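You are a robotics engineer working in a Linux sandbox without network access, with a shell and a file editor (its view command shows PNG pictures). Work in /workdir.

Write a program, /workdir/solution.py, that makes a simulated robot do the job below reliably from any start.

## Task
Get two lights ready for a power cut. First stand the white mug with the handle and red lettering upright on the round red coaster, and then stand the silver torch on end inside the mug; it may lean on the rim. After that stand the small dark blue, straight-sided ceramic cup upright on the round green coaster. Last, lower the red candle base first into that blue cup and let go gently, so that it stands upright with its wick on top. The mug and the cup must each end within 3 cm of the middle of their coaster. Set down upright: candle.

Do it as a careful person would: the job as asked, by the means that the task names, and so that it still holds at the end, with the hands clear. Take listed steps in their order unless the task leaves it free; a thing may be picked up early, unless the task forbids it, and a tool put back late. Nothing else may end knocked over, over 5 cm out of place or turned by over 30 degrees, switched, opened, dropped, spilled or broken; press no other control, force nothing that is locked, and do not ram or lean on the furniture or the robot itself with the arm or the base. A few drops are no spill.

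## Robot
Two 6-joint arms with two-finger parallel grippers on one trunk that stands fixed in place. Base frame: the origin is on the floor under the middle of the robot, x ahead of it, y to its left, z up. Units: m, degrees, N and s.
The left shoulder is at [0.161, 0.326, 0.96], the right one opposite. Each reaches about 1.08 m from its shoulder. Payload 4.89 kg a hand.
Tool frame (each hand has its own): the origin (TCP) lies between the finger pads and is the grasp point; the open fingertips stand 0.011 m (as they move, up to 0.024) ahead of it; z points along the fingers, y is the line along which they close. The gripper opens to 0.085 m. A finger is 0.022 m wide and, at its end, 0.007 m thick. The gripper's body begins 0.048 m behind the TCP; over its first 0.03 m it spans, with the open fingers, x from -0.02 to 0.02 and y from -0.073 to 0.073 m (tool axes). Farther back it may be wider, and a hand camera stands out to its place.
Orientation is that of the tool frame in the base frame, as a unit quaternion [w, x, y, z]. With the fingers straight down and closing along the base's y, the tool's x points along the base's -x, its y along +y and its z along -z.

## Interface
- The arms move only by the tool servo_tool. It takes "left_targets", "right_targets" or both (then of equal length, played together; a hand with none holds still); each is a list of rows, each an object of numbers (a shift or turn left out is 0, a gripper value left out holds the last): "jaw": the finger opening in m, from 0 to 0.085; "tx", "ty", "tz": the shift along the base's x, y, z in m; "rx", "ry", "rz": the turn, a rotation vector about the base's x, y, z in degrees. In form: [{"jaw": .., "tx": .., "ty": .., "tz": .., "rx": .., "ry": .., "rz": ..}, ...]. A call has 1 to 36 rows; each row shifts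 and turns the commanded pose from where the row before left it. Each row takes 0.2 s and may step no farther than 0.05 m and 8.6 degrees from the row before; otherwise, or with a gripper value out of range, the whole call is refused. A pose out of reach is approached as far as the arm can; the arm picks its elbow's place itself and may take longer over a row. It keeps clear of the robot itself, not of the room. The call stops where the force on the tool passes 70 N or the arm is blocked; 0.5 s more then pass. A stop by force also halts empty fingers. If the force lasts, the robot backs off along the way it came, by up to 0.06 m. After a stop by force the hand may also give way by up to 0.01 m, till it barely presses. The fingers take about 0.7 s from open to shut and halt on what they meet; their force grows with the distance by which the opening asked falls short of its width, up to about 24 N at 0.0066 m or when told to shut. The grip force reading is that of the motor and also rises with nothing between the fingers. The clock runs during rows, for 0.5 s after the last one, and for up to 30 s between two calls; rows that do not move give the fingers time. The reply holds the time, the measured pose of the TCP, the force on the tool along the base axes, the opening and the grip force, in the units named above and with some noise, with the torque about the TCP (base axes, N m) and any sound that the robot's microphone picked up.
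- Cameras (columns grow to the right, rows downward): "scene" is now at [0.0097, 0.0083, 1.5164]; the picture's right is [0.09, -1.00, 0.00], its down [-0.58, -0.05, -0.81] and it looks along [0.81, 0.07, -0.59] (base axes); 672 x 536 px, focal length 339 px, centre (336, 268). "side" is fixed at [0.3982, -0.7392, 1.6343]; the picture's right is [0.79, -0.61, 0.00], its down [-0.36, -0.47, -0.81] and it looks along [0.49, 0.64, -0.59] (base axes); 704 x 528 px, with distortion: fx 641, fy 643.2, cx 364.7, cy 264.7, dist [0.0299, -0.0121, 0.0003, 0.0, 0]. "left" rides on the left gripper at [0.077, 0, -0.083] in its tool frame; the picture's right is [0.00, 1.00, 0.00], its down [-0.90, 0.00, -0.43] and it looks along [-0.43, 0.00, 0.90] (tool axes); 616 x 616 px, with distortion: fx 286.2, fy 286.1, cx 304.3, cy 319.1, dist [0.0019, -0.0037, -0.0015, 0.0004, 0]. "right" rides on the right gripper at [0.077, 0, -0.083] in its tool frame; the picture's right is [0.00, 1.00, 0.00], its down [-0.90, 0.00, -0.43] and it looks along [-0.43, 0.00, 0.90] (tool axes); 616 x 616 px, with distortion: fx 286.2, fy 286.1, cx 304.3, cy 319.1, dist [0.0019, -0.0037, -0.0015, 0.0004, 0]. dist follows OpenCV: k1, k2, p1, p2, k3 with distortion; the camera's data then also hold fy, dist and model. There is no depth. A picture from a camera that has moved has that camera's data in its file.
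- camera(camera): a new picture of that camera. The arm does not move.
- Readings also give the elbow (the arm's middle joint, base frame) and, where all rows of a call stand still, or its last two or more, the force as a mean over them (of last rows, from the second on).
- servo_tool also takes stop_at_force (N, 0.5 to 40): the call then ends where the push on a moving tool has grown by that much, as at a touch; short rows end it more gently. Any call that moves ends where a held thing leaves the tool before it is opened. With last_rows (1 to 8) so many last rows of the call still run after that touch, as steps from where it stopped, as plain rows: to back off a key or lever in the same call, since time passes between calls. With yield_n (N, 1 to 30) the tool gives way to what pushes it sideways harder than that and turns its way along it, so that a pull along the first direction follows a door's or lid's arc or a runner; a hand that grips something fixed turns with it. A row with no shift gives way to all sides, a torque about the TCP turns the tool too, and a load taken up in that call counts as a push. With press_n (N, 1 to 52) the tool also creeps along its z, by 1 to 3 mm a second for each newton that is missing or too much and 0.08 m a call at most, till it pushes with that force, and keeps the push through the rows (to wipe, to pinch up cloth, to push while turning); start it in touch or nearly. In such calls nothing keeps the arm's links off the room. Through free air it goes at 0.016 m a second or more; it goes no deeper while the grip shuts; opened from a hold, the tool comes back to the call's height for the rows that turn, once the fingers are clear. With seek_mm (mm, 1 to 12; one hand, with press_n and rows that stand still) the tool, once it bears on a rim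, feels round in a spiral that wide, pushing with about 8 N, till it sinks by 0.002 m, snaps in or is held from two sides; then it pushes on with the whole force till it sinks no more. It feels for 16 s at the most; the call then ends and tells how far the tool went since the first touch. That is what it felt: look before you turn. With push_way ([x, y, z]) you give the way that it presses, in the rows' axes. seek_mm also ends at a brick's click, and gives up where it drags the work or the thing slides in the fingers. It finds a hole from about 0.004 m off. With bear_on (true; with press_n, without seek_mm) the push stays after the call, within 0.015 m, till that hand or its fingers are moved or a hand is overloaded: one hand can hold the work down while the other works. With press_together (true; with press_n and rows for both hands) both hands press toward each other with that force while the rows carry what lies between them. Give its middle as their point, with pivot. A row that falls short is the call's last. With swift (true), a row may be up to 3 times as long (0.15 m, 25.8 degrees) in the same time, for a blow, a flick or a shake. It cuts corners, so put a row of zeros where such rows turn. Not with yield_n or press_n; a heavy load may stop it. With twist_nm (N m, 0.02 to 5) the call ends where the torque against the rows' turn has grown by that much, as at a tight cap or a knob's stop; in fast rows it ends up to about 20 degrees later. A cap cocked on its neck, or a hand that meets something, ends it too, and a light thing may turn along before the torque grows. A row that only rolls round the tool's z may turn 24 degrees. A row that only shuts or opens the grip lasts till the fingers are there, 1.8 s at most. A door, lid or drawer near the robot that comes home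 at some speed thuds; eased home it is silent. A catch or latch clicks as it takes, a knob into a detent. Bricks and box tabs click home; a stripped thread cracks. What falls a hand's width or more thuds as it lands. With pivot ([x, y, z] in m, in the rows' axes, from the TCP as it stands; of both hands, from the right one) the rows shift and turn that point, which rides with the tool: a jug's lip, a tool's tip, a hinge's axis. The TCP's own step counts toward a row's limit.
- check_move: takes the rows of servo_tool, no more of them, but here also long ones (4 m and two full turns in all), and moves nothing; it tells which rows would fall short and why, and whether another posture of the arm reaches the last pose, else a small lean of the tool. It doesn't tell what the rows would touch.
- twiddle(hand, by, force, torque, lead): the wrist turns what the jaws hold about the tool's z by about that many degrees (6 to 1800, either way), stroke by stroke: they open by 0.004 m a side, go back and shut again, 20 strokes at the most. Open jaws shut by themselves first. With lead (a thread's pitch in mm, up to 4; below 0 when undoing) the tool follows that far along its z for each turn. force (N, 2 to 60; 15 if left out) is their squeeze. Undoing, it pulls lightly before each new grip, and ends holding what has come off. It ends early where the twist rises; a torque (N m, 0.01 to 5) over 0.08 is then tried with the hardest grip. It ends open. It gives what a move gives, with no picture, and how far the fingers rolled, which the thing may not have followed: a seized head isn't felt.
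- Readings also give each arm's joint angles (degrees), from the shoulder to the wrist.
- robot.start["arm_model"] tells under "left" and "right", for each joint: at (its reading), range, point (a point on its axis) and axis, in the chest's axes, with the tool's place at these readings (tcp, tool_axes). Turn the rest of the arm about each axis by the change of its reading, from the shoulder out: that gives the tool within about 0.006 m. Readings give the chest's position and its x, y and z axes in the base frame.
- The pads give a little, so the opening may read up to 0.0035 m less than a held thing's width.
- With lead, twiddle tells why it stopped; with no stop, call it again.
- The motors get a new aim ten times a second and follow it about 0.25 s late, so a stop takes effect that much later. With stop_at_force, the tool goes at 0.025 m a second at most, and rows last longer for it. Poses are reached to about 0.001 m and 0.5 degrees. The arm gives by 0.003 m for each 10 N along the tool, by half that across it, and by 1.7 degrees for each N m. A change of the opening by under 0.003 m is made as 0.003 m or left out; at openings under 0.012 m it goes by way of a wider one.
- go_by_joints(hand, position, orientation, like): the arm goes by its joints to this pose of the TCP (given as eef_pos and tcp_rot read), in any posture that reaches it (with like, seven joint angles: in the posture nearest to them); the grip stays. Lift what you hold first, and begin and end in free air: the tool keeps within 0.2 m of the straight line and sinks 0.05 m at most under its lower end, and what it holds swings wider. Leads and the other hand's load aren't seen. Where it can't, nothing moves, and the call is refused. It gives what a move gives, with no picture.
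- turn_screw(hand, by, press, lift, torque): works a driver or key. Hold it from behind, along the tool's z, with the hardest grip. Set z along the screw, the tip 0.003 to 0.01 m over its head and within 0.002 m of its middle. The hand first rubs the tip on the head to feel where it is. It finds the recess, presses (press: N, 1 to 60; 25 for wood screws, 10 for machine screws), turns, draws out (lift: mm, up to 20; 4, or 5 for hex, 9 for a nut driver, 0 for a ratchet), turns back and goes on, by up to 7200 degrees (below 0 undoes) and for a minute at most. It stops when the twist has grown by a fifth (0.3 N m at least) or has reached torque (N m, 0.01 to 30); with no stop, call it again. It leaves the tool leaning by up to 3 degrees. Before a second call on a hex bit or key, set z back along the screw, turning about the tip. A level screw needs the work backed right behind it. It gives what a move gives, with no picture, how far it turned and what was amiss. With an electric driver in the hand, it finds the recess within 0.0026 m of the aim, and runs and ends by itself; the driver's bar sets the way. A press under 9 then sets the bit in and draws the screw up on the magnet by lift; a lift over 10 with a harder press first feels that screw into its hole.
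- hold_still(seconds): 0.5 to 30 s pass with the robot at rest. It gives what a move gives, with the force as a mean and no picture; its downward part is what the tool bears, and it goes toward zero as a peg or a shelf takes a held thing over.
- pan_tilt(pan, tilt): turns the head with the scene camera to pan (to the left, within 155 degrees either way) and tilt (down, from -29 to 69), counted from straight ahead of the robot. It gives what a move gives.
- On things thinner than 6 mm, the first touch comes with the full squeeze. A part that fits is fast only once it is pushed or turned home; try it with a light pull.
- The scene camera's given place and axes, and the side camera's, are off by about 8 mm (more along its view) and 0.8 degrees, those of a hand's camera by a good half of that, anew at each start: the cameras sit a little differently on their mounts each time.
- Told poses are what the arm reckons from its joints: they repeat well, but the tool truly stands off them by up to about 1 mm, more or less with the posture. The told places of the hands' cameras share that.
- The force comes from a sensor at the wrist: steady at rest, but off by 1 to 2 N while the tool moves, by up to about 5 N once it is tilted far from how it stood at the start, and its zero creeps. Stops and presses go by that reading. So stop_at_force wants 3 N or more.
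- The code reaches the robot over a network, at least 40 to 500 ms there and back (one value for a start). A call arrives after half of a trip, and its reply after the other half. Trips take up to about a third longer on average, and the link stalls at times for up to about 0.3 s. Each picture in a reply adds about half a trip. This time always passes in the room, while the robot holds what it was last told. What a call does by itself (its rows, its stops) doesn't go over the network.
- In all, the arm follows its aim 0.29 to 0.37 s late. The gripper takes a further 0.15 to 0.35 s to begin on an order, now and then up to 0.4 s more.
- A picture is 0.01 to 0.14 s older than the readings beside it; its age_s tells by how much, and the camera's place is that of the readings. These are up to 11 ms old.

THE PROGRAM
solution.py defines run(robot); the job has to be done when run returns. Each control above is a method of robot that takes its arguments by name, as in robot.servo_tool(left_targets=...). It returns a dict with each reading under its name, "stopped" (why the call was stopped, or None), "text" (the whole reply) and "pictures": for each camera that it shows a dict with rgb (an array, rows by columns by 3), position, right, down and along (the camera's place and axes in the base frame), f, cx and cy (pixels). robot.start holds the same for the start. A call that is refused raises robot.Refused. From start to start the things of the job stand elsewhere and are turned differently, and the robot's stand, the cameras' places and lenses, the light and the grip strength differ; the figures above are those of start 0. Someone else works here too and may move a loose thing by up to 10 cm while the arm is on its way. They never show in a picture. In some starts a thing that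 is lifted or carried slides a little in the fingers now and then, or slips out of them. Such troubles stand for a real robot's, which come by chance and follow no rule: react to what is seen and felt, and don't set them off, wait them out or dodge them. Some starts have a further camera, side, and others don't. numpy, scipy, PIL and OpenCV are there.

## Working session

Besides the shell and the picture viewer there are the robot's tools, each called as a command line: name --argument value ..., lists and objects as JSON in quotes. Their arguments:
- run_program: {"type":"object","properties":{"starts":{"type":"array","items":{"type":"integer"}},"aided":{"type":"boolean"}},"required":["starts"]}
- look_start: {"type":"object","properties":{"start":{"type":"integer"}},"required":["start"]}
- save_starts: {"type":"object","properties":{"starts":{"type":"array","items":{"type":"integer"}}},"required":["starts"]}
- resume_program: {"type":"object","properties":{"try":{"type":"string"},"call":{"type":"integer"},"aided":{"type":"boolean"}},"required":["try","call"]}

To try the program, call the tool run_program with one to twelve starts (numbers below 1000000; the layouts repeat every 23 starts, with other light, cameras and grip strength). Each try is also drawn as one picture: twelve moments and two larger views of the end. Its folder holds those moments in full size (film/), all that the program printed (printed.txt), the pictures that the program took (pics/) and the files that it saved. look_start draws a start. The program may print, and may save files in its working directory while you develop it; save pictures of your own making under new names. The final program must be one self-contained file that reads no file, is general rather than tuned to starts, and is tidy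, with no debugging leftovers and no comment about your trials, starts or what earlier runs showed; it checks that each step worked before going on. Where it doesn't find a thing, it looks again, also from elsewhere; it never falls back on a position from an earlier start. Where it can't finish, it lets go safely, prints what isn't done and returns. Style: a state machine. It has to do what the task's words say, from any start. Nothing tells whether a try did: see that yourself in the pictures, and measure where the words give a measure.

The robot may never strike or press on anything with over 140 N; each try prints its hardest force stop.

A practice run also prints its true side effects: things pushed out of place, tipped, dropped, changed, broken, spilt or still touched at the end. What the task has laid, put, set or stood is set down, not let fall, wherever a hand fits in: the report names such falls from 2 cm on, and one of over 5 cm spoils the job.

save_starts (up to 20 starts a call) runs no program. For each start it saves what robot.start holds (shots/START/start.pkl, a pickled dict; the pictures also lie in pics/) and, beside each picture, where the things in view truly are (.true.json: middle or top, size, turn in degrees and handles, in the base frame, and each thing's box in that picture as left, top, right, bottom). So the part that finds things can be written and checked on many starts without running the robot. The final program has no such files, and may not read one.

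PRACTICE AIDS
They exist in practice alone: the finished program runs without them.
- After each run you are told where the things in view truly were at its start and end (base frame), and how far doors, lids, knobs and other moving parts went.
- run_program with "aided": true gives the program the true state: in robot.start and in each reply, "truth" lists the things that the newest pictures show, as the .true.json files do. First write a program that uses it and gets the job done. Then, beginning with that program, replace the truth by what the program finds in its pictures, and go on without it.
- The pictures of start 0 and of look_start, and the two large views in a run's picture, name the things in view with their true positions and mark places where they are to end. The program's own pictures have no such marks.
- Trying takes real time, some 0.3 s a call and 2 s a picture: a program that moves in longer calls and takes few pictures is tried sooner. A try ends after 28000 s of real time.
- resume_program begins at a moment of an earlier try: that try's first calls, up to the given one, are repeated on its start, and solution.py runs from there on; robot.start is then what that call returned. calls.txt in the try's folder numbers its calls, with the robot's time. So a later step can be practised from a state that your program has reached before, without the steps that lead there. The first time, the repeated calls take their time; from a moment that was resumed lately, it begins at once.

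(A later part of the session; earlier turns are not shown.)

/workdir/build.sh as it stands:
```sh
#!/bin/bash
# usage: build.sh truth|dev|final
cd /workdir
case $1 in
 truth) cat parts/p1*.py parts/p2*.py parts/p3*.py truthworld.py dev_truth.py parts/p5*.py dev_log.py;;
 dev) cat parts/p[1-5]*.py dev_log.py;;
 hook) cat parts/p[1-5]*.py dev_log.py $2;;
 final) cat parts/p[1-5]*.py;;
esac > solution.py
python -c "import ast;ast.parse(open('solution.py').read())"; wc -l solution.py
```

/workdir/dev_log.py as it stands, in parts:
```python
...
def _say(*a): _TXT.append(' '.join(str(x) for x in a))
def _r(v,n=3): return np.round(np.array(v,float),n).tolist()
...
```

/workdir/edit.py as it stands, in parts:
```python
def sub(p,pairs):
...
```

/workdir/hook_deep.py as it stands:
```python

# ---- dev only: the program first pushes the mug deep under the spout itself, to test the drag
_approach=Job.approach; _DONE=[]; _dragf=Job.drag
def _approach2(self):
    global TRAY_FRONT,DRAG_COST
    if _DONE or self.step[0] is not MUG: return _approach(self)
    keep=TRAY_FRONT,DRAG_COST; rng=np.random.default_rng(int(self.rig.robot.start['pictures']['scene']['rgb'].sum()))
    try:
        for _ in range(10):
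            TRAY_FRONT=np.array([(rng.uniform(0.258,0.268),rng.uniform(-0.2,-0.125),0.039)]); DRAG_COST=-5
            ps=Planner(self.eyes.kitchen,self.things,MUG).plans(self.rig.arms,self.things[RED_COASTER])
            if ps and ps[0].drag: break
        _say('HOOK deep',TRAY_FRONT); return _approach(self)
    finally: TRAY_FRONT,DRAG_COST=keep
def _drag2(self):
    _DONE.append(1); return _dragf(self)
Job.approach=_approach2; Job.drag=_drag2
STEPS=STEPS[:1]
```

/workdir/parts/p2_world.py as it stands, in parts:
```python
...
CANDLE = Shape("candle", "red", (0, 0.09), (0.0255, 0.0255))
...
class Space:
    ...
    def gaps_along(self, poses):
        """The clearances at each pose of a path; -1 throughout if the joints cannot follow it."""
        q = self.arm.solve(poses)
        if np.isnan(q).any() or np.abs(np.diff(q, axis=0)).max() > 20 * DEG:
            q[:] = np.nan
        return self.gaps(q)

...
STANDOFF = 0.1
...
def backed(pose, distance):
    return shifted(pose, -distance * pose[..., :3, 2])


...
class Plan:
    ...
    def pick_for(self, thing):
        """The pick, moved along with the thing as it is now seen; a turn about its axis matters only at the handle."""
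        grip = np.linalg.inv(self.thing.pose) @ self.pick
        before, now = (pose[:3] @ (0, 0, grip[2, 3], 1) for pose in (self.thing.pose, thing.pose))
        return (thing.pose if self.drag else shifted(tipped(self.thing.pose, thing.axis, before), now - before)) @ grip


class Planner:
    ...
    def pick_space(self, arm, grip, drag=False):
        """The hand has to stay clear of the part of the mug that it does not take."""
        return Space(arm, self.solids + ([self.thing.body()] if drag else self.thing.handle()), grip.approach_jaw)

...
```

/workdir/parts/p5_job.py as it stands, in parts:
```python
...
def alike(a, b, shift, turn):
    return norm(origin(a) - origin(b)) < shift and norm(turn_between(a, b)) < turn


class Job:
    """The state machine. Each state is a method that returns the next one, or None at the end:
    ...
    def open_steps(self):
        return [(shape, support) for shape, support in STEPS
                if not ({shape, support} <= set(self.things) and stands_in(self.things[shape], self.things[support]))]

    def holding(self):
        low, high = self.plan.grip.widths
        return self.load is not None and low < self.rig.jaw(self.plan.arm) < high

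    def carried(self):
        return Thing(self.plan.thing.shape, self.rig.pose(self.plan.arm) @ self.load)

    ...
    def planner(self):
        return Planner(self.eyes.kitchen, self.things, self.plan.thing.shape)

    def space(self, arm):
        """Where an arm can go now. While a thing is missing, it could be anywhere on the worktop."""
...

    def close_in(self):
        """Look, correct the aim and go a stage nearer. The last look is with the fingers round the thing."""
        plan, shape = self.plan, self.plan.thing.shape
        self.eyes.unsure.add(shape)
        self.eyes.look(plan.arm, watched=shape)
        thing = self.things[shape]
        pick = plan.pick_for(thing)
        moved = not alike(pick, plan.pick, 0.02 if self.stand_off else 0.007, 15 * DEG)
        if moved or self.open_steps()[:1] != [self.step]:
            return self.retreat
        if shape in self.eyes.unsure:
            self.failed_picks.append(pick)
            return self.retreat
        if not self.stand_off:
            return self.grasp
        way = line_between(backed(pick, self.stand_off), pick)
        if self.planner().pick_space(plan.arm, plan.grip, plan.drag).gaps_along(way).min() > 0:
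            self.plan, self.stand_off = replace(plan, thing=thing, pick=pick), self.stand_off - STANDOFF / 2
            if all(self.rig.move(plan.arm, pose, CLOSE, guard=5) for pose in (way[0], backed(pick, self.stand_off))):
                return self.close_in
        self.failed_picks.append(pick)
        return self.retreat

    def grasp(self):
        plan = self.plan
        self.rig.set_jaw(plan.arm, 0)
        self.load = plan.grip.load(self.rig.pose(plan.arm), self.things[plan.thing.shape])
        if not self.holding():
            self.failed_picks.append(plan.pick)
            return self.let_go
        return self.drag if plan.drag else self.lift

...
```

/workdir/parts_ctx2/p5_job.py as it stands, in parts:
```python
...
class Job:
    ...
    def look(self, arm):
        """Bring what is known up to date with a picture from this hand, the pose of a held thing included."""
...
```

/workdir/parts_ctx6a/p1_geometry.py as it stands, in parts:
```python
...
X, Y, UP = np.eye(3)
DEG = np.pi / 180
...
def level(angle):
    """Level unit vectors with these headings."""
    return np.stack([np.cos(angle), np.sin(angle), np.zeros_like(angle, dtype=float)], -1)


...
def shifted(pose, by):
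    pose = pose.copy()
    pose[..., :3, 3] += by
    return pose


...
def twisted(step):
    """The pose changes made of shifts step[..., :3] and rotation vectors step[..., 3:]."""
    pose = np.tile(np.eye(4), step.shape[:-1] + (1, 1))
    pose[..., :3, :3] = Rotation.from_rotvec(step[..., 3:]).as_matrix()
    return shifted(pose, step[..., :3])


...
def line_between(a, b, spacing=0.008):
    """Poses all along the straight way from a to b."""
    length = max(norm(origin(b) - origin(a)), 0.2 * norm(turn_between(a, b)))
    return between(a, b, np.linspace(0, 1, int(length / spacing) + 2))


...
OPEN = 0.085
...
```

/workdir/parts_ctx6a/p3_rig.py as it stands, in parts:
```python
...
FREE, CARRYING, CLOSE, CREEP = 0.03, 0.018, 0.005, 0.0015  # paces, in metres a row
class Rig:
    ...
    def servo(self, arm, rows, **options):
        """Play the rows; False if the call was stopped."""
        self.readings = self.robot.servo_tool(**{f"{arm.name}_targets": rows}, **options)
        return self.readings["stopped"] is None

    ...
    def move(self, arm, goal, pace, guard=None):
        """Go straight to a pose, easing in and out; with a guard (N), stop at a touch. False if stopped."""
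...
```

run_program --starts '[71,72,73,74,75,76]' --aided true

```text
start 71: the program ran to its end; ended at 154 s after 47 calls; force stops 0; side effects: none; picture: runs/018_start71/film.png
truly, at the start (base frame, m): lettered mug middle [0.799, 0.416, 0.998], turned -118.0 degrees; coaster middle [0.868, 0.032, 0.913], turned -48.0 degrees; torch middle [0.667, -0.064, 0.932], turned -8.0 degrees; white mug top [0.808, 0.432, 0.955], turned -118.0 degrees; ramekin middle [0.903, -0.184, 0.933], turned 90.0 degrees; coaster middle [0.76, -0.228, 0.913], turned -96.0 degrees; pillar candle middle [0.624, -0.138, 0.955], turned 179.0 degrees; ramekin top [0.903, -0.184, 0.914], turned 90.0 degrees; cocoa sachet middle [0.683, 0.154, 0.912], turned -90.0 degrees
truly, at the end (base frame, m): lettered mug middle [0.851, 0.025, 0.965], turned -157.0 degrees; coaster middle [0.868, 0.032, 0.913], turned -48.0 degrees; torch middle [0.667, -0.064, 0.932], turned -8.0 degrees; white mug top [0.868, 0.033, 0.922], turned -157.0 degrees; ramekin middle [0.903, -0.184, 0.933], turned 90.0 degrees; coaster middle [0.76, -0.228, 0.913], turned -96.0 degrees; pillar candle middle [0.624, -0.138, 0.955], turned 179.0 degrees; ramekin top [0.903, -0.184, 0.914], turned 90.0 degrees; steam knob middle [0.845, 0.347, 1.15], turned to 0.0 degrees (shut 0.0, open 90.0); coffee machine rinse key middle [0.856, 0.377, 1.207], slid to -0.0 (shut 0.0, open 0.003); sink window handle middle [1.044, 0.241, 1.382], turned to 0.0 degrees (shut 0.0, open 180.0); cocoa sachet middle [0.767, 0.169, 0.917], turned -115.0 degrees; cocoa sachet middle [0.799, 0.202, 0.912], turned -82.0 degrees; cocoa sachet middle [0.683, 0.154, 0.912], turned -90.0 degrees; coffee strength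 dial middle [0.845, 0.432, 1.17], turned to 90.0 degrees (shut 0.0, open 180.0); tea glass middle [1.04, 0.148, 0.948], turned -90.0 degrees
truly, parts that move: fridge door turns from 0 (shut) to 110 (open) degrees: 0 at the start, 0 to 0 on the way, 0 at the end; steam knob turns from 0 (shut) to 90 (open) degrees: 0 at the start, 0 to 0 on the way, 0 at the end; coffee machine rinse key slides from 0 (shut) to 3 (open) mm: -0 at the start, -0 to -0 on the way, -0 at the end; coffee strength dial turns from 0 (shut) to 180 (open) degrees: 90 at the start, 90 to 90 on the way, 90 at the end; coffee machine power key slides from 0 (shut) to 3 (open) mm: -0 at the start, -0 to -0 on the way, -0 at the end; coffee machine espresso key slides from 0 (shut) to 3 (open) mm: -0 at the start, -0 to -0 on the way, -0 at the end; coffee machine long coffee key slides from 0 (shut) to 3 (open) mm: -0 at the start, -0 to -0 on the way, -0 at the end; bean hopper lid turns from 0 (shut) to 88 (open) degrees: -0 at the start, -0 to -0 on the way, -0 at the end

start 72: the program ran to its end; ended at 264 s after 102 calls; force stops 0; side effects: none; picture: runs/018_start72/film.png
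truly, at the start (base frame, m): lettered mug middle [0.799, 0.215, 0.998], turned -118.0 degrees; coaster middle [0.947, -0.175, 0.913], turned -89.0 degrees; torch middle [0.69, -0.227, 0.932], turned -80.0 degrees; white mug top [0.808, 0.232, 0.955], turned -118.0 degrees; ramekin middle [1.003, -0.368, 0.933], turned -81.0 degrees; coaster middle [0.835, -0.365, 0.913], turned 86.0 degrees; pillar candle middle [0.6, -0.196, 0.955], turned 32.0 degrees; ramekin top [1.003, -0.368, 0.914], turned -81.0 degrees; steam knob middle [0.845, 0.147, 1.15], turned to 0.0 degrees (shut 0.0, open 90.0); coffee strength dial middle [0.845, 0.232, 1.17], turned to 90.0 degrees (shut 0.0, open 180.0); coffee machine rinse key middle [0.857, 0.177, 1.207], slid to -0.0 (shut 0.0, open 0.003); cocoa sachet middle [0.683, -0.046, 0.912], turned -90.0 degrees; coffee machine power key middle [0.857, 0.29, 1.207], slid to -0.0 (shut 0.0, open 0.003); coffee machine espresso key middle [0.857, 0.29, 1.178], slid to -0.0 (shut 0.0, open 0.003); coffee machine long coffee key middle [0.857, 0.29, 1.149], slid to -0.0 (shut 0.0, open 0.003)
truly, at the end (base frame, m): lettered mug middle [0.777, 0.223, 0.998], turned -116.0 degrees; coaster middle [0.947, -0.175, 0.913], turned -89.0 degrees; torch middle [0.69, -0.227, 0.932], turned -80.0 degrees; white mug top [0.785, 0.24, 0.955], turned -116.0 degrees; ramekin middle [1.003, -0.368, 0.933], turned -81.0 degrees; coaster middle [0.835, -0.365, 0.913], turned 86.0 degrees; pillar candle middle [0.6, -0.196, 0.955], turned 32.0 degrees; ramekin top [1.003, -0.368, 0.914], turned -81.0 degrees; steam knob middle [0.845, 0.147, 1.15], turned to 0.0 degrees (shut 0.0, open 90.0); fridge door middle [0.545, 0.728, 1.373], turned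 to 0.0 degrees (shut 0.0, open 110.0); coffee strength dial middle [0.845, 0.232, 1.17], turned to 90.0 degrees (shut 0.0, open 180.0); cocoa sachet middle [0.683, -0.046, 0.912], turned -90.0 degrees; cocoa sachet middle [0.799, 0.002, 0.912], turned -82.0 degrees; cocoa sachet middle [0.767, -0.031, 0.917], turned -115.0 degrees; coffee machine rinse key middle [0.857, 0.177, 1.207], slid to -0.0 (shut 0.0, open 0.003); coffee machine long coffee key middle [0.857, 0.29, 1.149], slid to -0.0 (shut 0.0, open 0.003)
truly, parts that move: steam knob turns from 0 (shut) to 90 (open) degrees: 0 at the start, 0 to 0 on the way, 0 at the end; coffee strength dial turns from 0 (shut) to 180 (open) degrees: 90 at the start, 90 to 90 on the way, 90 at the end; coffee machine rinse key slides from 0 (shut) to 3 (open) mm: -0 at the start, -0 to -0 on the way, -0 at the end; coffee machine power key slides from 0 (shut) to 3 (open) mm: -0 at the start, -0 to -0 on the way, -0 at the end; coffee machine espresso key slides from 0 (shut) to 3 (open) mm: -0 at the start, -0 to -0 on the way, -0 at the end; coffee machine long coffee key slides from 0 (shut) to 3 (open) mm: -0 at the start, -0 to -0 on the way, -0 at the end; fridge door turns from 0 (shut) to 110 (open) degrees: 0 at the start, 0 to 0 on the way, 0 at the end
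Cannot go on: the white mug would not go to its place.
Not done: standing the white mug on the red coaster.

start 73: the program ran to its end; ended at 183 s after 73 calls; force stops 0; side effects: none; picture: runs/018_start73/film.png
truly, at the start (base frame, m): lettered mug middle [0.849, 0.565, 0.998], turned -118.0 degrees; coaster middle [0.962, 0.171, 0.913], turned 61.0 degrees; torch middle [0.722, 0.12, 0.932], turned -44.0 degrees; white mug top [0.858, 0.582, 0.955], turned -118.0 degrees; ramekin middle [1.016, -0.024, 0.933], turned 0.0 degrees; coaster middle [0.815, -0.063, 0.913], turned -121.0 degrees; pillar candle middle [0.7, -0.067, 0.955], turned -63.0 degrees; ramekin top [1.016, -0.024, 0.914], turned 0.0 degrees
truly, at the end (base frame, m): lettered mug middle [0.951, 0.158, 0.965], turned -128.0 degrees; coaster middle [0.962, 0.171, 0.913], turned 61.0 degrees; torch middle [0.722, 0.12, 0.932], turned -44.0 degrees; white mug top [0.963, 0.172, 0.922], turned -128.0 degrees; ramekin middle [1.016, -0.024, 0.933], turned 0.0 degrees; coaster middle [0.815, -0.063, 0.913], turned -121.0 degrees; pillar candle middle [0.7, -0.067, 0.955], turned -63.0 degrees; ramekin top [1.016, -0.024, 0.914], turned 0.0 degrees; steam knob middle [0.895, 0.497, 1.15], turned to 0.0 degrees (shut 0.0, open 90.0); coffee machine rinse key middle [0.907, 0.527, 1.207], slid to -0.0 (shut 0.0, open 0.003); cocoa sachet middle [0.817, 0.319, 0.917], turned -115.0 degrees; cocoa sachet middle [0.733, 0.304, 0.912], turned -90.0 degrees; sink window handle middle [1.094, 0.391, 1.382], turned to 0.0 degrees (shut 0.0, open 180.0); cocoa sachet middle [0.849, 0.352, 0.912], turned -82.0 degrees; coffee strength dial middle [0.895, 0.582, 1.17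], turned to 90.0 degrees (shut 0.0, open 180.0); coffee machine power key middle [0.907, 0.64, 1.207], slid to -0.0 (shut 0.0, open 0.003)
truly, parts that move: steam knob turns from 0 (shut) to 90 (open) degrees: 0 at the start, 0 to 0 on the way, 0 at the end; coffee machine rinse key slides from 0 (shut) to 3 (open) mm: -0 at the start, -0 to -0 on the way, -0 at the end; coffee strength dial turns from 0 (shut) to 180 (open) degrees: 90 at the start, 90 to 90 on the way, 90 at the end; coffee machine power key slides from 0 (shut) to 3 (open) mm: -0 at the start, -0 to -0 on the way, -0 at the end; coffee machine espresso key slides from 0 (shut) to 3 (open) mm: -0 at the start, -0 to -0 on the way, -0 at the end; bean hopper lid turns from 0 (shut) to 88 (open) degrees: -0 at the start, -0 to -0 on the way, -0 at the end; coffee machine long coffee key slides from 0 (shut) to 3 (open) mm: -0 at the start, -0 to -0 on the way, -0 at the end; sink window handle turns from 0 (shut) to 180 (open) degrees: 0 at the start, 0 to 0 on the way, 0 at the end

start 74: the program ran to its end; ended at 185 s after 71 calls; force stops 0; side effects: none; picture: runs/018_start74/film.png
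truly, at the start (base frame, m): lettered mug middle [0.899, 0.365, 0.998], turned -118.0 degrees; coaster middle [1.031, 0.074, 0.913], turned -78.0 degrees; torch middle [0.748, -0.128, 0.932], turned -128.0 degrees; white mug top [0.908, 0.382, 0.955], turned -118.0 degrees; ramekin middle [1.092, -0.247, 0.933], turned 19.0 degrees; coaster middle [0.986, -0.116, 0.913], turned -36.0 degrees; pillar candle middle [0.738, -0.277, 0.955], turned 153.0 degrees; ramekin top [1.092, -0.247, 0.914], turned 19.0 degrees; fridge door middle [0.645, 0.878, 1.373], turned to 0.0 degrees (shut 0.0, open 110.0)
truly, at the end (base frame, m): lettered mug middle [1.021, 0.066, 0.965], turned -140.0 degrees; coaster middle [1.031, 0.074, 0.913], turned -78.0 degrees; torch middle [0.748, -0.128, 0.932], turned -128.0 degrees; white mug top [1.036, 0.078, 0.922], turned -140.0 degrees; ramekin middle [1.092, -0.247, 0.933], turned 19.0 degrees; coaster middle [0.986, -0.116, 0.913], turned -36.0 degrees; pillar candle middle [0.738, -0.277, 0.955], turned 153.0 degrees; ramekin top [1.092, -0.247, 0.914], turned 19.0 degrees; steam knob middle [0.945, 0.297, 1.15], turned to 0.0 degrees (shut 0.0, open 90.0); coffee machine rinse key middle [0.957, 0.327, 1.207], slid to -0.0 (shut 0.0, open 0.003); coffee strength dial middle [0.945, 0.382, 1.17], turned to 90.0 degrees (shut 0.0, open 180.0); cocoa sachet middle [0.867, 0.119, 0.917], turned -115.0 degrees; sink window handle middle [1.144, 0.191, 1.382], turned to 0.0 degrees (shut 0.0, open 180.0); cocoa sachet middle [0.899, 0.152, 0.912], turned -82.0 degrees; cocoa sachet middle [0.783, 0.104, 0.912], turned -90.0 degrees; coffee machine power key middle [0.957, 0.44, 1.207], slid to -0.0 (shut 0.0, open 0.003)
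truly, parts that move: fridge door turns from 0 (shut) to 110 (open) degrees: 0 at the start, 0 to 0 on the way, 0 at the end; steam knob turns from 0 (shut) to 90 (open) degrees: 0 at the start, 0 to 0 on the way, 0 at the end; coffee machine rinse key slides from 0 (shut) to 3 (open) mm: -0 at the start, -0 to -0 on the way, -0 at the end; coffee strength dial turns from 0 (shut) to 180 (open) degrees: 90 at the start, 90 to 90 on the way, 90 at the end; coffee machine power key slides from 0 (shut) to 3 (open) mm: -0 at the start, -0 to -0 on the way, -0 at the end; coffee machine espresso key slides from 0 (shut) to 3 (open) mm: -0 at the start, -0 to -0 on the way, -0 at the end; bean hopper lid turns from 0 (shut) to 88 (open) degrees: -0 at the start, -0 to -0 on the way, -0 at the end; coffee machine long coffee key slides from 0 (shut) to 3 (open) mm: -0 at the start, -0 to -0 on the way, -0 at the end

start 75: the program ran to its end; ended at 174 s after 69 calls; force stops 0; side effects: none; picture: runs/018_start75/film.png
truly, at the start (base frame, m): lettered mug middle [0.448, 0.895, 0.998], turned -73.0 degrees; coaster middle [0.756, 0.679, 0.913], turned 50.0 degrees; torch middle [0.653, 0.516, 0.932], turned 91.0 degrees; white mug top [0.442, 0.912, 0.955], turned -73.0 degrees; ramekin middle [0.949, 0.659, 0.933], turned -154.0 degrees; coaster middle [0.858, 0.403, 0.913], turned -127.0 degrees; pillar candle middle [0.872, 0.548, 0.955], turned 120.0 degrees; ramekin top [0.949, 0.659, 0.914], turned -154.0 degrees; coffee machine espresso key middle [0.436, 0.988, 1.178], slid to -0.0 (shut 0.0, open 0.003); coffee machine power key middle [0.436, 0.988, 1.207], slid to -0.0 (shut 0.0, open 0.003); coffee strength dial middle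 [0.468, 0.938, 1.17], turned to 90.0 degrees (shut 0.0, open 180.0); coffee machine rinse key middle [0.515, 0.908, 1.207], slid to -0.0 (shut 0.0, open 0.003); steam knob middle [0.529, 0.878, 1.15], turned to 0.0 degrees (shut 0.0, open 90.0); fridge door middle [-0.095, 1.076, 1.373], turned to 0.0 degrees (shut 0.0, open 110.0)
truly, at the end (base frame, m): lettered mug middle [0.748, 0.662, 0.965], turned -116.0 degrees; coaster middle [0.756, 0.679, 0.913], turned 50.0 degrees; torch middle [0.653, 0.516, 0.932], turned 91.0 degrees; white mug top [0.756, 0.678, 0.922], turned -116.0 degrees; ramekin middle [0.949, 0.659, 0.933], turned -154.0 degrees; coaster middle [0.858, 0.403, 0.913], turned -127.0 degrees; pillar candle middle [0.872, 0.548, 0.955], turned 120.0 degrees; ramekin top [0.949, 0.659, 0.914], turned -154.0 degrees; steam knob middle [0.529, 0.878, 1.15], turned to 0.0 degrees (shut 0.0, open 90.0); coffee machine rinse key middle [0.515, 0.908, 1.207], slid to -0.0 (shut 0.0, open 0.003); cocoa sachet middle [0.6, 0.697, 0.917], turned -70.0 degrees; sink window handle middle [0.744, 0.944, 1.382], turned to 0.0 degrees (shut 0.0, open 180.0); cocoa sachet middle [0.55, 0.627, 0.912], turned -45.0 degrees; cocoa sachet middle [0.598, 0.744, 0.912], turned -37.0 degrees; coffee strength dial middle [0.468, 0.938, 1.17], turned to 90.0 degrees (shut 0.0, open 180.0); tea glass middle [0.807, 0.876, 0.948], turned -45.0 degrees
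truly, parts that move: coffee machine espresso key slides from 0 (shut) to 3 (open) mm: -0 at the start, -0 to -0 on the way, -0 at the end; coffee machine power key slides from 0 (shut) to 3 (open) mm: -0 at the start, -0 to -0 on the way, -0 at the end; coffee strength dial turns from 0 (shut) to 180 (open) degrees: 90 at the start, 90 to 90 on the way, 90 at the end; coffee machine rinse key slides from 0 (shut) to 3 (open) mm: -0 at the start, -0 to -0 on the way, -0 at the end; steam knob turns from 0 (shut) to 90 (open) degrees: 0 at the start, 0 to 0 on the way, 0 at the end; fridge door turns from 0 (shut) to 110 (open) degrees: 0 at the start, 0 to 0 on the way, 0 at the end; bean hopper lid turns from 0 (shut) to 88 (open) degrees: -0 at the start, -0 to -0 on the way, -0 at the end; coffee machine long coffee key slides from 0 (shut) to 3 (open) mm: -0 at the start, -0 to -0 on the way, -0 at the end

start 76: the program ran to its end; ended at 203 s after 72 calls; force stops 0; side effects: none; picture: runs/018_start76/film.png
truly, at the start (base frame, m): lettered mug middle [0.799, 0.315, 0.998], turned -118.0 degrees; coaster middle [0.859, -0.102, 0.913], turned -77.0 degrees; torch middle [0.642, -0.095, 0.932], turned -171.0 degrees; white mug top [0.808, 0.332, 0.955], turned -118.0 degrees; ramekin middle [0.955, -0.326, 0.933], turned -160.0 degrees; coaster middle [0.816, -0.251, 0.913], turned 88.0 degrees; pillar candle middle [0.718, -0.294, 0.955], turned 109.0 degrees; ramekin top [0.955, -0.326, 0.914], turned -160.0 degrees; fridge door middle [0.545, 0.828, 1.373], turned to 0.0 degrees (shut 0.0, open 110.0)
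truly, at the end (base frame, m): lettered mug middle [0.841, -0.101, 0.965], turned 172.0 degrees; coaster middle [0.859, -0.102, 0.913], turned -77.0 degrees; torch middle [0.642, -0.095, 0.932], turned -171.0 degrees; white mug top [0.86, -0.103, 0.922], turned 172.0 degrees; ramekin middle [0.955, -0.326, 0.933], turned -160.0 degrees; coaster middle [0.816, -0.251, 0.913], turned 88.0 degrees; pillar candle middle [0.718, -0.294, 0.955], turned 109.0 degrees; ramekin top [0.955, -0.326, 0.914], turned -160.0 degrees; steam knob middle [0.845, 0.247, 1.15], turned to 0.0 degrees (shut 0.0, open 90.0); coffee machine rinse key middle [0.857, 0.277, 1.207], slid to -0.0 (shut 0.0, open 0.003); coffee strength dial middle [0.845, 0.332, 1.17], turned to 90.0 degrees (shut 0.0, open 180.0); cocoa sachet middle [0.767, 0.069, 0.917], turned -115.0 degrees; cocoa sachet middle [0.683, 0.054, 0.912], turned -90.0 degrees; sink window handle middle [1.044, 0.141, 1.382], turned to 0.0 degrees (shut 0.0, open 180.0); cocoa sachet middle [0.799, 0.102, 0.912], turned -82.0 degrees; coffee machine power key middle [0.857, 0.39, 1.207], slid to -0.0 (shut 0.0, open 0.003)
truly, parts that move: fridge door turns from 0 (shut) to 110 (open) degrees: 0 at the start, 0 to 0 on the way, 0 at the end; steam knob turns from 0 (shut) to 90 (open) degrees: 0 at the start, 0 to 0 on the way, 0 at the end; coffee machine rinse key slides from 0 (shut) to 3 (open) mm: -0 at the start, -0 to -0 on the way, -0 at the end; coffee strength dial turns from 0 (shut) to 180 (open) degrees: 90 at the start, 90 to 90 on the way, 90 at the end; coffee machine power key slides from 0 (shut) to 3 (open) mm: -0 at the start, -0 to -0 on the way, -0 at the end; coffee machine espresso key slides from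 0 (shut) to 3 (open) mm: -0 at the start, -0 to -0 on the way, -0 at the end; coffee machine long coffee key slides from 0 (shut) to 3 (open) mm: -0 at the start, -0 to -0 on the way, -0 at the end; bean hopper lid turns from 0 (shut) to 88 (open) degrees: -0 at the start, -0 to -0 on the way, -0 at the end
```

```bash
cd /workdir; cat st.sh; ./st.sh runs/018_*; grep -v '^   #.* t[0-9]* . [0-9]* g \[' runs/018_start72/log.txt | grep -v 'g5 \[.*gap 0.0[0-9]* *$' | cut -c1-190 | head -120
```

```text
for d in "$@"; do echo "${d#runs/}: $(cat $d/printed.txt | tr '\n' ' ' | cut -c1-250) $(grep -E '^[A-Z_]+$|^   plan|^HOOK drop|^Traceback' $d/log.txt | sed -E 's/CLOSE_IN/i/;s/CHOOSE//;s/APPROACH/|/;s/GRASP/g/;s/LIFT/l/;s/CARRY/c/;s/LOWER/w/;s/LET_GO/o/;s/RETREAT/r/;s/SEARCH/S/;s/SURVEY//;s/INSPECT/I/;s/^HOOK.*/DROP/;s/^   plan (white |blue )?([a-z]+) (.)[a-z]+ -> (free spot)?.* cost ([0-9.]+).*/\2:\3:\5\4 /' | tr -d '\n')"; done
SURVEY
   #7 look right2 blue cup FOUND; candle FOUND; green coaster FOUND; red coaster FOUND; torch FOUND lean 86 | bluc 0.92/1.00 canc 0.86/0.68 grec 1.02/1.00 redc 0.90/1.00 tort 0.86/1.00
   #9 look right3 white mug FOUND | whim 0.90/1.00
CHOOSE
HOOK deep [[ 0.25933571 -0.16582299  0.039     ]]
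APPROACH
   #10 t50 r 1 jaw [0.6431, 0.1985, 1.214] F [2.2, 0.6, 2.4] gap 0.0364  
   plan white mug right -> free spot cost -4.59 tilt 60/60 head 28/28
CLOSE_IN
   #12 look right4  | whim 0.76/0.94
CLOSE_IN
   #15 look right5  | whim 0.75/0.87
CLOSE_IN
   #18 look right6 white mug moved [5.0, 7.0, 0.0] turned 0 | whim 0.82/0.80
RETREAT
   #19 t70 r 22 g8 [0.6989, 0.1305, 1.051] F [3.5, 2.2, 2.9] gap 0.0364  
   #20 look right7  | whim 0.75/0.94
CHOOSE
HOOK deep [[ 0.26185017 -0.18224506  0.039     ]]
APPROACH
   plan white mug right -> free spot cost -4.14 tilt 60/60 head 20/20
CLOSE_IN
   #22 look right8 white mug moved [-3.0, -5.0, 0.0] turned 0 | whim 0.88/0.94
CLOSE_IN
   #25 look right9  | whim 0.81/0.85
CLOSE_IN
   #28 look right10 white mug moved [14.0, 17.0, 0.0] turned 0 | whim 0.81/0.61
RETREAT
   #29 t96 r 22 g8 [0.6904, 0.1467, 1.0514] F [3.0, 1.6, 3.3] gap 0.0364  
   #30 look right11 white mug moved [-10.0, -13.0, 0.0] turned 0 | whim 0.97/0.95
CHOOSE
HOOK deep [[ 0.26185017 -0.18224506  0.039     ]]
APPROACH
   plan white mug right -> free spot cost -4.14 tilt 60/60 head 20/20
CLOSE_IN
   #32 look right12 white mug moved [-2.0, -2.0, 0.0] turned 0 | whim 0.86/0.95
CLOSE_IN
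   #35 look right13  | whim 0.82/0.87
CLOSE_IN
   #38 look right14 white mug moved [12.0, 16.0, 0.0] turned 0 | whim 0.83/0.61
RETREAT
   #39 t121 r 23 g8 [0.6919, 0.1484, 1.0531] F [3.7, 1.9, 3.1] gap 0.0364  
   #40 look right15 white mug moved [-8.0, -12.0, 0.0] turned 0 | whim 0.95/0.95
CHOOSE
HOOK deep [[ 0.26185017 -0.18224506  0.039     ]]
APPROACH
   plan white mug right -> free spot cost -4.14 tilt 60/60 head 20/20
CLOSE_IN
   #42 look right16  | whim 0.91/0.95
CLOSE_IN
   #45 look right17  | whim 0.86/0.87
CLOSE_IN
   #48 look right18 white mug moved [14.0, 20.0, 0.0] turned 0; white mug UNSURE | whim 0.89/0.57
RETREAT
   #49 t146 r 23 g8 [0.6988, 0.1402, 1.0516] F [3.6, 2.3, 3.1] gap 0.0364  
   #50 look right19 white mug moved [-11.0, -17.0, 0.0] turned 0 | whim 0.90/0.95
CHOOSE
HOOK deep [[ 0.26185017 -0.18224506  0.039     ]]
APPROACH
   plan white mug right -> free spot cost -4.14 tilt 60/60 head 20/20
CLOSE_IN
   #52 look right20  | whim 0.85/0.95
CLOSE_IN
   #55 look right21  | whim 0.92/0.85
CLOSE_IN
   #58 look right22 white mug moved [14.0, 21.0, 0.0] turned 0; white mug UNSURE | whim 0.88/0.54
RETREAT
   #59 t171 r 23 g8 [0.6986, 0.1399, 1.0509] F [3.7, 2.1, 2.9] gap 0.0364  
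   #60 look right23 white mug moved [-10.0, -16.0, 0.0] turned 0 | whim 0.88/0.95
CHOOSE
HOOK deep [[ 0.26185017 -0.18224506  0.039     ]]
APPROACH
   plan white mug right -> free spot cost -3.82 tilt 60/60 head 12/12
CLOSE_IN
   #62 look right24 white mug moved [-2.0, -3.0, 0.0] turned 0 | whim 0.97/0.95
CLOSE_IN
   #65 look right25  | whim 0.91/0.85
CLOSE_IN
   #68 look right26  | whim 0.97/0.54
RETREAT
   #69 t194 r 23 g8 [0.6904, 0.168, 1.0529] F [3.1, 2.0, 3.3] gap 0.0364  
   #70 look right27  | redc 0.50/0.61 whim 0.94/0.95
CHOOSE
HOOK deep [[ 0.26185017 -0.18224506  0.039     ]]
APPROACH
   plan white mug right -> free spot cost -4.14 tilt 60/60 head 20/20
CLOSE_IN
   #72 look right28  | whim 0.86/0.95
CLOSE_IN
   #75 look right29  | whim 0.89/0.87
CLOSE_IN
   #78 look right30  | whim 0.74/0.77
GRASP
   #79 t216 r 1 jaw [0.782, 0.1722, 1.0038] F [2.8, 2.2, 5.8] gap 0.0109  
DRAG
   #80 t217 r 3 g10 [0.7819, 0.1725, 1.0043] F [3.4, 2.4, 4.8] gap 0.0109  
   #81 t219 r 7 g10 [0.7956, 0.1539, 1.006] F [2.8, 2.6, 1.4] gap 0.0109  
LET_GO
   #83 t223 r 1 jaw [0.7951, 0.1548, 1.0032] F [3.3, 1.9, 3.1] gap 0.0187  
   #84 t225 r 1 jaw [0.7951, 0.1548, 1.0032] F [3.2, 1.7, 2.6] gap 0.0356  
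RETREAT
   #85 t230 r 22 g8 [0.7135, 0.1246, 1.0536] F [3.4, 2.3, 2.8] gap 0.0359  
   #86 look right31  | whim 0.93/0.95
CHOOSE
APPROACH
   plan white mug right -> free spot cost 2.53 tilt 60/60 head 20/20
CLOSE_IN
   #88 look right32  | whim 0.92/0.95
CLOSE_IN
   #91 look right33  | whim 0.88/0.87
CLOSE_IN
   #94 look right34  | whim 0.74/0.77
GRASP
   #95 t248 r 1 jaw [0.7945, 0.1551, 1.0034] F [3.2, 1.9, 5.6] gap 0.0109  
DRAG
   #96 t250 r 3 g10 [0.7944, 0.1554, 1.0038] F [3.8, 2.5, 4.3] gap 0.0109  
   #97 t253 r 11 g10 [0.7533, 0.1718, 1.005] F [3.8, 2.2, 1.9] gap 0.0109  
LET_GO
   #99 t256 r 1 jaw [0.7538, 0.1731, 1.004] F [3.7, 2.0, 2.7] gap 0.0187  
   #100 t258 r 1 jaw [0.7538, 0.173, 1.004] F [3.7, 1.6, 2.5] gap 0.0356  bash: ./st.sh: Permission denied
```

```bash
cd /workdir && bash st.sh runs/018_*; cat ov.py | head -50; python3 ov.py runs/018_start72 right9 right10 right18 right26 -t
```

```text
018_start71:  |   plan white mug left -> free spot cost -4.47 tilt 72/72 head 28/28iiir|mug:l:0.36 iiiglccworI
018_start72: Cannot go on: the white mug would not go to its place. Not done: standing the white mug on the red coaster.  |   plan white mug right -> free spot cost -4.59 tilt 60/60 head 28/28iiir|   plan white mug right -> free spot cost -4.14 tilt 60/60 head 20/20iiir|   plan white mug right -> free spot cost -4.14 tilt 60/60 head 20/20iiir|   plan white mug right -> free spot cost -4.14 tilt 60/60 head 20/20iiir|   plan white mug right -> free spot cost -4.14 tilt 60/60 head 20/20iiir|   plan white mug right -> free spot cost -3.82 tilt 60/60 head 12/12iiir|   plan white mug right -> free spot cost -4.14 tilt 60/60 head 20/20iiigDRAGor|mug:r:2.53free spot iiigDRAGorTraceback (most recent call last):GIVE_UP
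018_start73:  |   plan white mug left -> free spot cost -4.52 tilt 60/60 head 28/28iiir|   plan white mug left -> free spot cost -4.52 tilt 60/60 head 28/28iiir|   plan white mug left -> free spot cost -4.52 tilt 60/60 head 28/28iiigDRAGor|mug:l:1.37 iiiglcccworI
018_start74:  |   plan white mug left -> free spot cost -4.75 tilt 60/60 head 40/40iiigDRAGor|mug:l:2.04free spot iiigDRAGor|mug:l:0.52 iiiglcccworI
018_start75:  S|   plan white mug left -> free spot cost -4.76 tilt 60/60 head 84/84iiigDRAGor|mug:l:2.00free spot iiigDRAGor|mug:l:0.04 iiiglccworI
018_start76:  S|   plan white mug left -> free spot cost -4.44 tilt 72/72 head 28/28iiigDRAGor|mug:l:2.27free spot iiigDRAGor|mug:l:0.12 iiiglccworI
# ov.py RUNDIR right13 right14 ... [-raw] [-cN cols] [-sX scale]: belief (green) and truth (magenta) over pictures
exec(open('/workdir/ds.py').read())
byname={s.name:s for s in SHAPES}
def wline(sh,P,v): return apply(P,outline(sh,apply(np.linalg.inv(P),origin(v.pose)[None]),10)[0])
def load_log(d):
    L=pickle.load(open(d+'/log.pkl','rb')); st=L['start']; has=bool(st.get('truth'))
    if has: k,T0=world_from(st['truth']); T=dict(T0)
    for e in L['log']:
        e['file']=sorted(glob.glob(f"{d}/pics/*_{e['cam']}.png"))[e['index']]; e['start']=st; e['dir']=d
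        if has: T=dict(T); T.update(things_from(e['truth'],k,T,T0)); e['T']=T; e['k']=k
    return L['log']
def entry(L,n): return [e for e in L if e['cam']+str(e['index'])==n][0]
def rig_at(e): rig=rig_of(e['start']); rig.readings=e['readings']; return rig
def view_of(e): return View(pic(e),e['mount'] if 'mount' in e else e['corr'],robot_blocks(rig_at(e)))
def dots(v,im,things,col,r=2):
    for sh,P in things:
        if v.project(Thing(sh,P).middle)[1]<0.03: continue
        for q in v.project(wline(sh,P,v)[:,0])[0]:
            if np.abs(q).max()<2000: cv2.circle(im,np.int32(q+.5).tolist(),r,col,-1)
        if sh is MUG:
            for q in v.project(apply(P,HANDLE))[0]:
                if np.abs(q).max()<2000: cv2.circle(im,np.int32(q+.5).tolist(),3,col,1)
def rgb_of(v): return np.ascontiguousarray((255*(np.exp(v.tone)-0.04).clip(0,1)).astype(np.uint8))
if __name__=='__main__':
    opt={a[1]:a[2:] for a in sys.argv if a[0]=='-'}; args=[a for a in sys.argv[1:] if a[0]!='-']; ims=[]
    for n in args:
        if n.startswith('runs/'): L=load_log(n); continue
        e=entry(L,n); v=view_of(e); im=rgb_of(v)
        if 'r' not in opt:
            if 'T' in e and 't' in opt: dots(v,im,[(sh,t.pose) for sh,t in e['T'].items()],(255,0,255),1)
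            dots(v,im,[(byname[n],p) for n,p in e['after'].items()],(0,255,0))
        cv2.putText(im,n,(5,22),0,0.7,(255,255,0),2); ims.append(im)
    mont(ims,int(opt.get('c',3)),'view/a.png',float(opt.get('s',0.75)))
```

View /workdir/view/a.png

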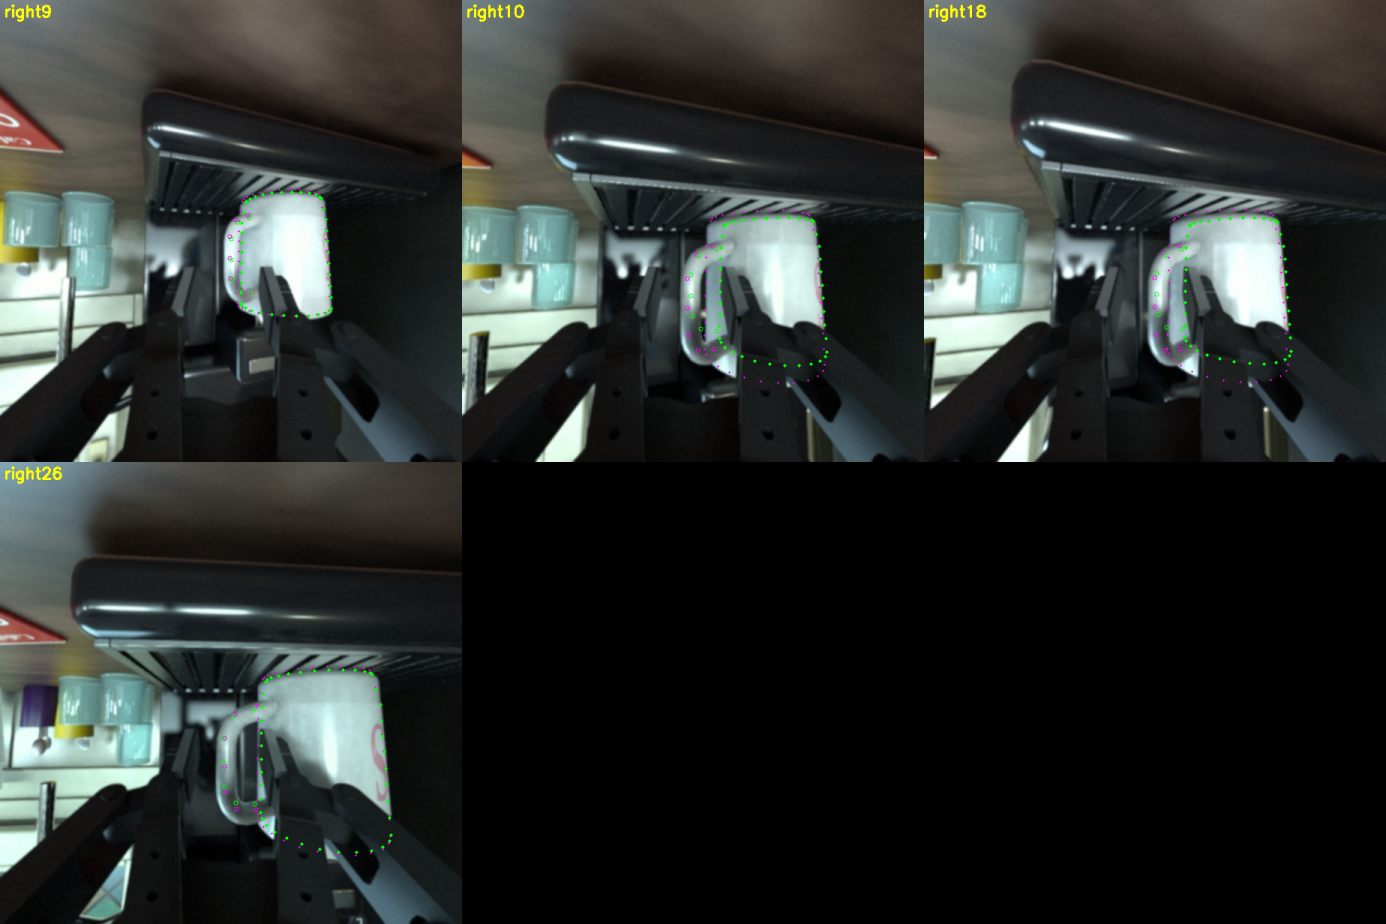

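```bash
cd /workdir && python3 - <<'EOF'
exec(open('edit.py').read())
sub('parts/p5_job.py',[
(('    def close_in(self):','    def grasp(self):'),'''    def close_in(self):
        """Look, correct the aim and go a stage nearer.

        The last look is with the fingers round the thing, except at the handle, where they hide too much of the mug.
        """
        plan, shape = self.plan, self.plan.thing.shape
        self.eyes.unsure.add(shape)
        self.eyes.look(plan.arm, watched=shape)
        thing = self.things[shape]
        pick = plan.pick_for(thing)
        in_place = shape not in self.eyes.unsure and alike(pick, plan.pick, 0.02 if self.stand_off else 0.007, 15 * DEG)
        if in_place and self.open_steps()[:1] == [self.step]:
            if not self.stand_off:
                return self.grasp
            way = line_between(backed(pick, self.stand_off), pick)
            if self.planner().pick_space(plan.arm, plan.grip, plan.drag).gaps_along(way).min() > 0:
                self.plan, self.stand_off = replace(plan, thing=thing, pick=pick), self.stand_off - STANDOFF / 2
                if all(self.rig.move(plan.arm, to, CLOSE, guard=5) for to in (way[0], backed(pick, self.stand_off))):
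                    return self.grasp if plan.drag and not self.stand_off else self.close_in
        self.failed_picks.append(plan.pick)
        return self.retreat

'''),
])
EOF
sed -i 's/in_place = shape not in self.eyes.unsure and/steady = shape not in self.eyes.unsure and/; s/if in_place and self.open_steps/if steady and self.open_steps/' parts/p5_job.py
cat > hook_lie.py <<'EOF'

# ---- dev only: the program first lays the candle on its side itself, to test the recovery
_carry=Job.carry; _LAID=[]
def _carry2(self):
    if _LAID or self.plan.thing.shape is not CANDLE or not self.holding(): return _carry(self)
    _LAID.append(1); arm=self.plan.arm; rng=np.random.default_rng(int(self.rig.robot.start['pictures']['scene']['rgb'].sum()))
    pose=self.rig.pose(arm); c=self.carried()
    for _ in range(30):
        axis=level(np.array(rng.uniform(-np.pi,np.pi))); goal=shifted(twisted(np.r_[0,0,0,axis*42*DEG])@shifted(pose,-c.middle),c.middle+0.0*UP+self.eyes.kitchen.inward*0.03)
        if self.space(arm).gaps_along(line_between(pose,goal)).min()>0.005: break
    self.rig.move(arm,goal,CARRYING); _say('HOOK drop',_r(self.carried().low_end),_r(self.carried().axis))
    self.rig.servo(arm,[{'jaw':OPEN}]); self.rig.move(arm,backed(self.rig.pose(arm),0.06),CLOSE); self.rig.servo(arm,[{'jaw':0.0}])
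    return _carry(self)
Job.carry=_carry2
STEPS=STEPS[3:]
EOF
./build.sh hook hook_deep.py
```

```text
1779 solution.py
```

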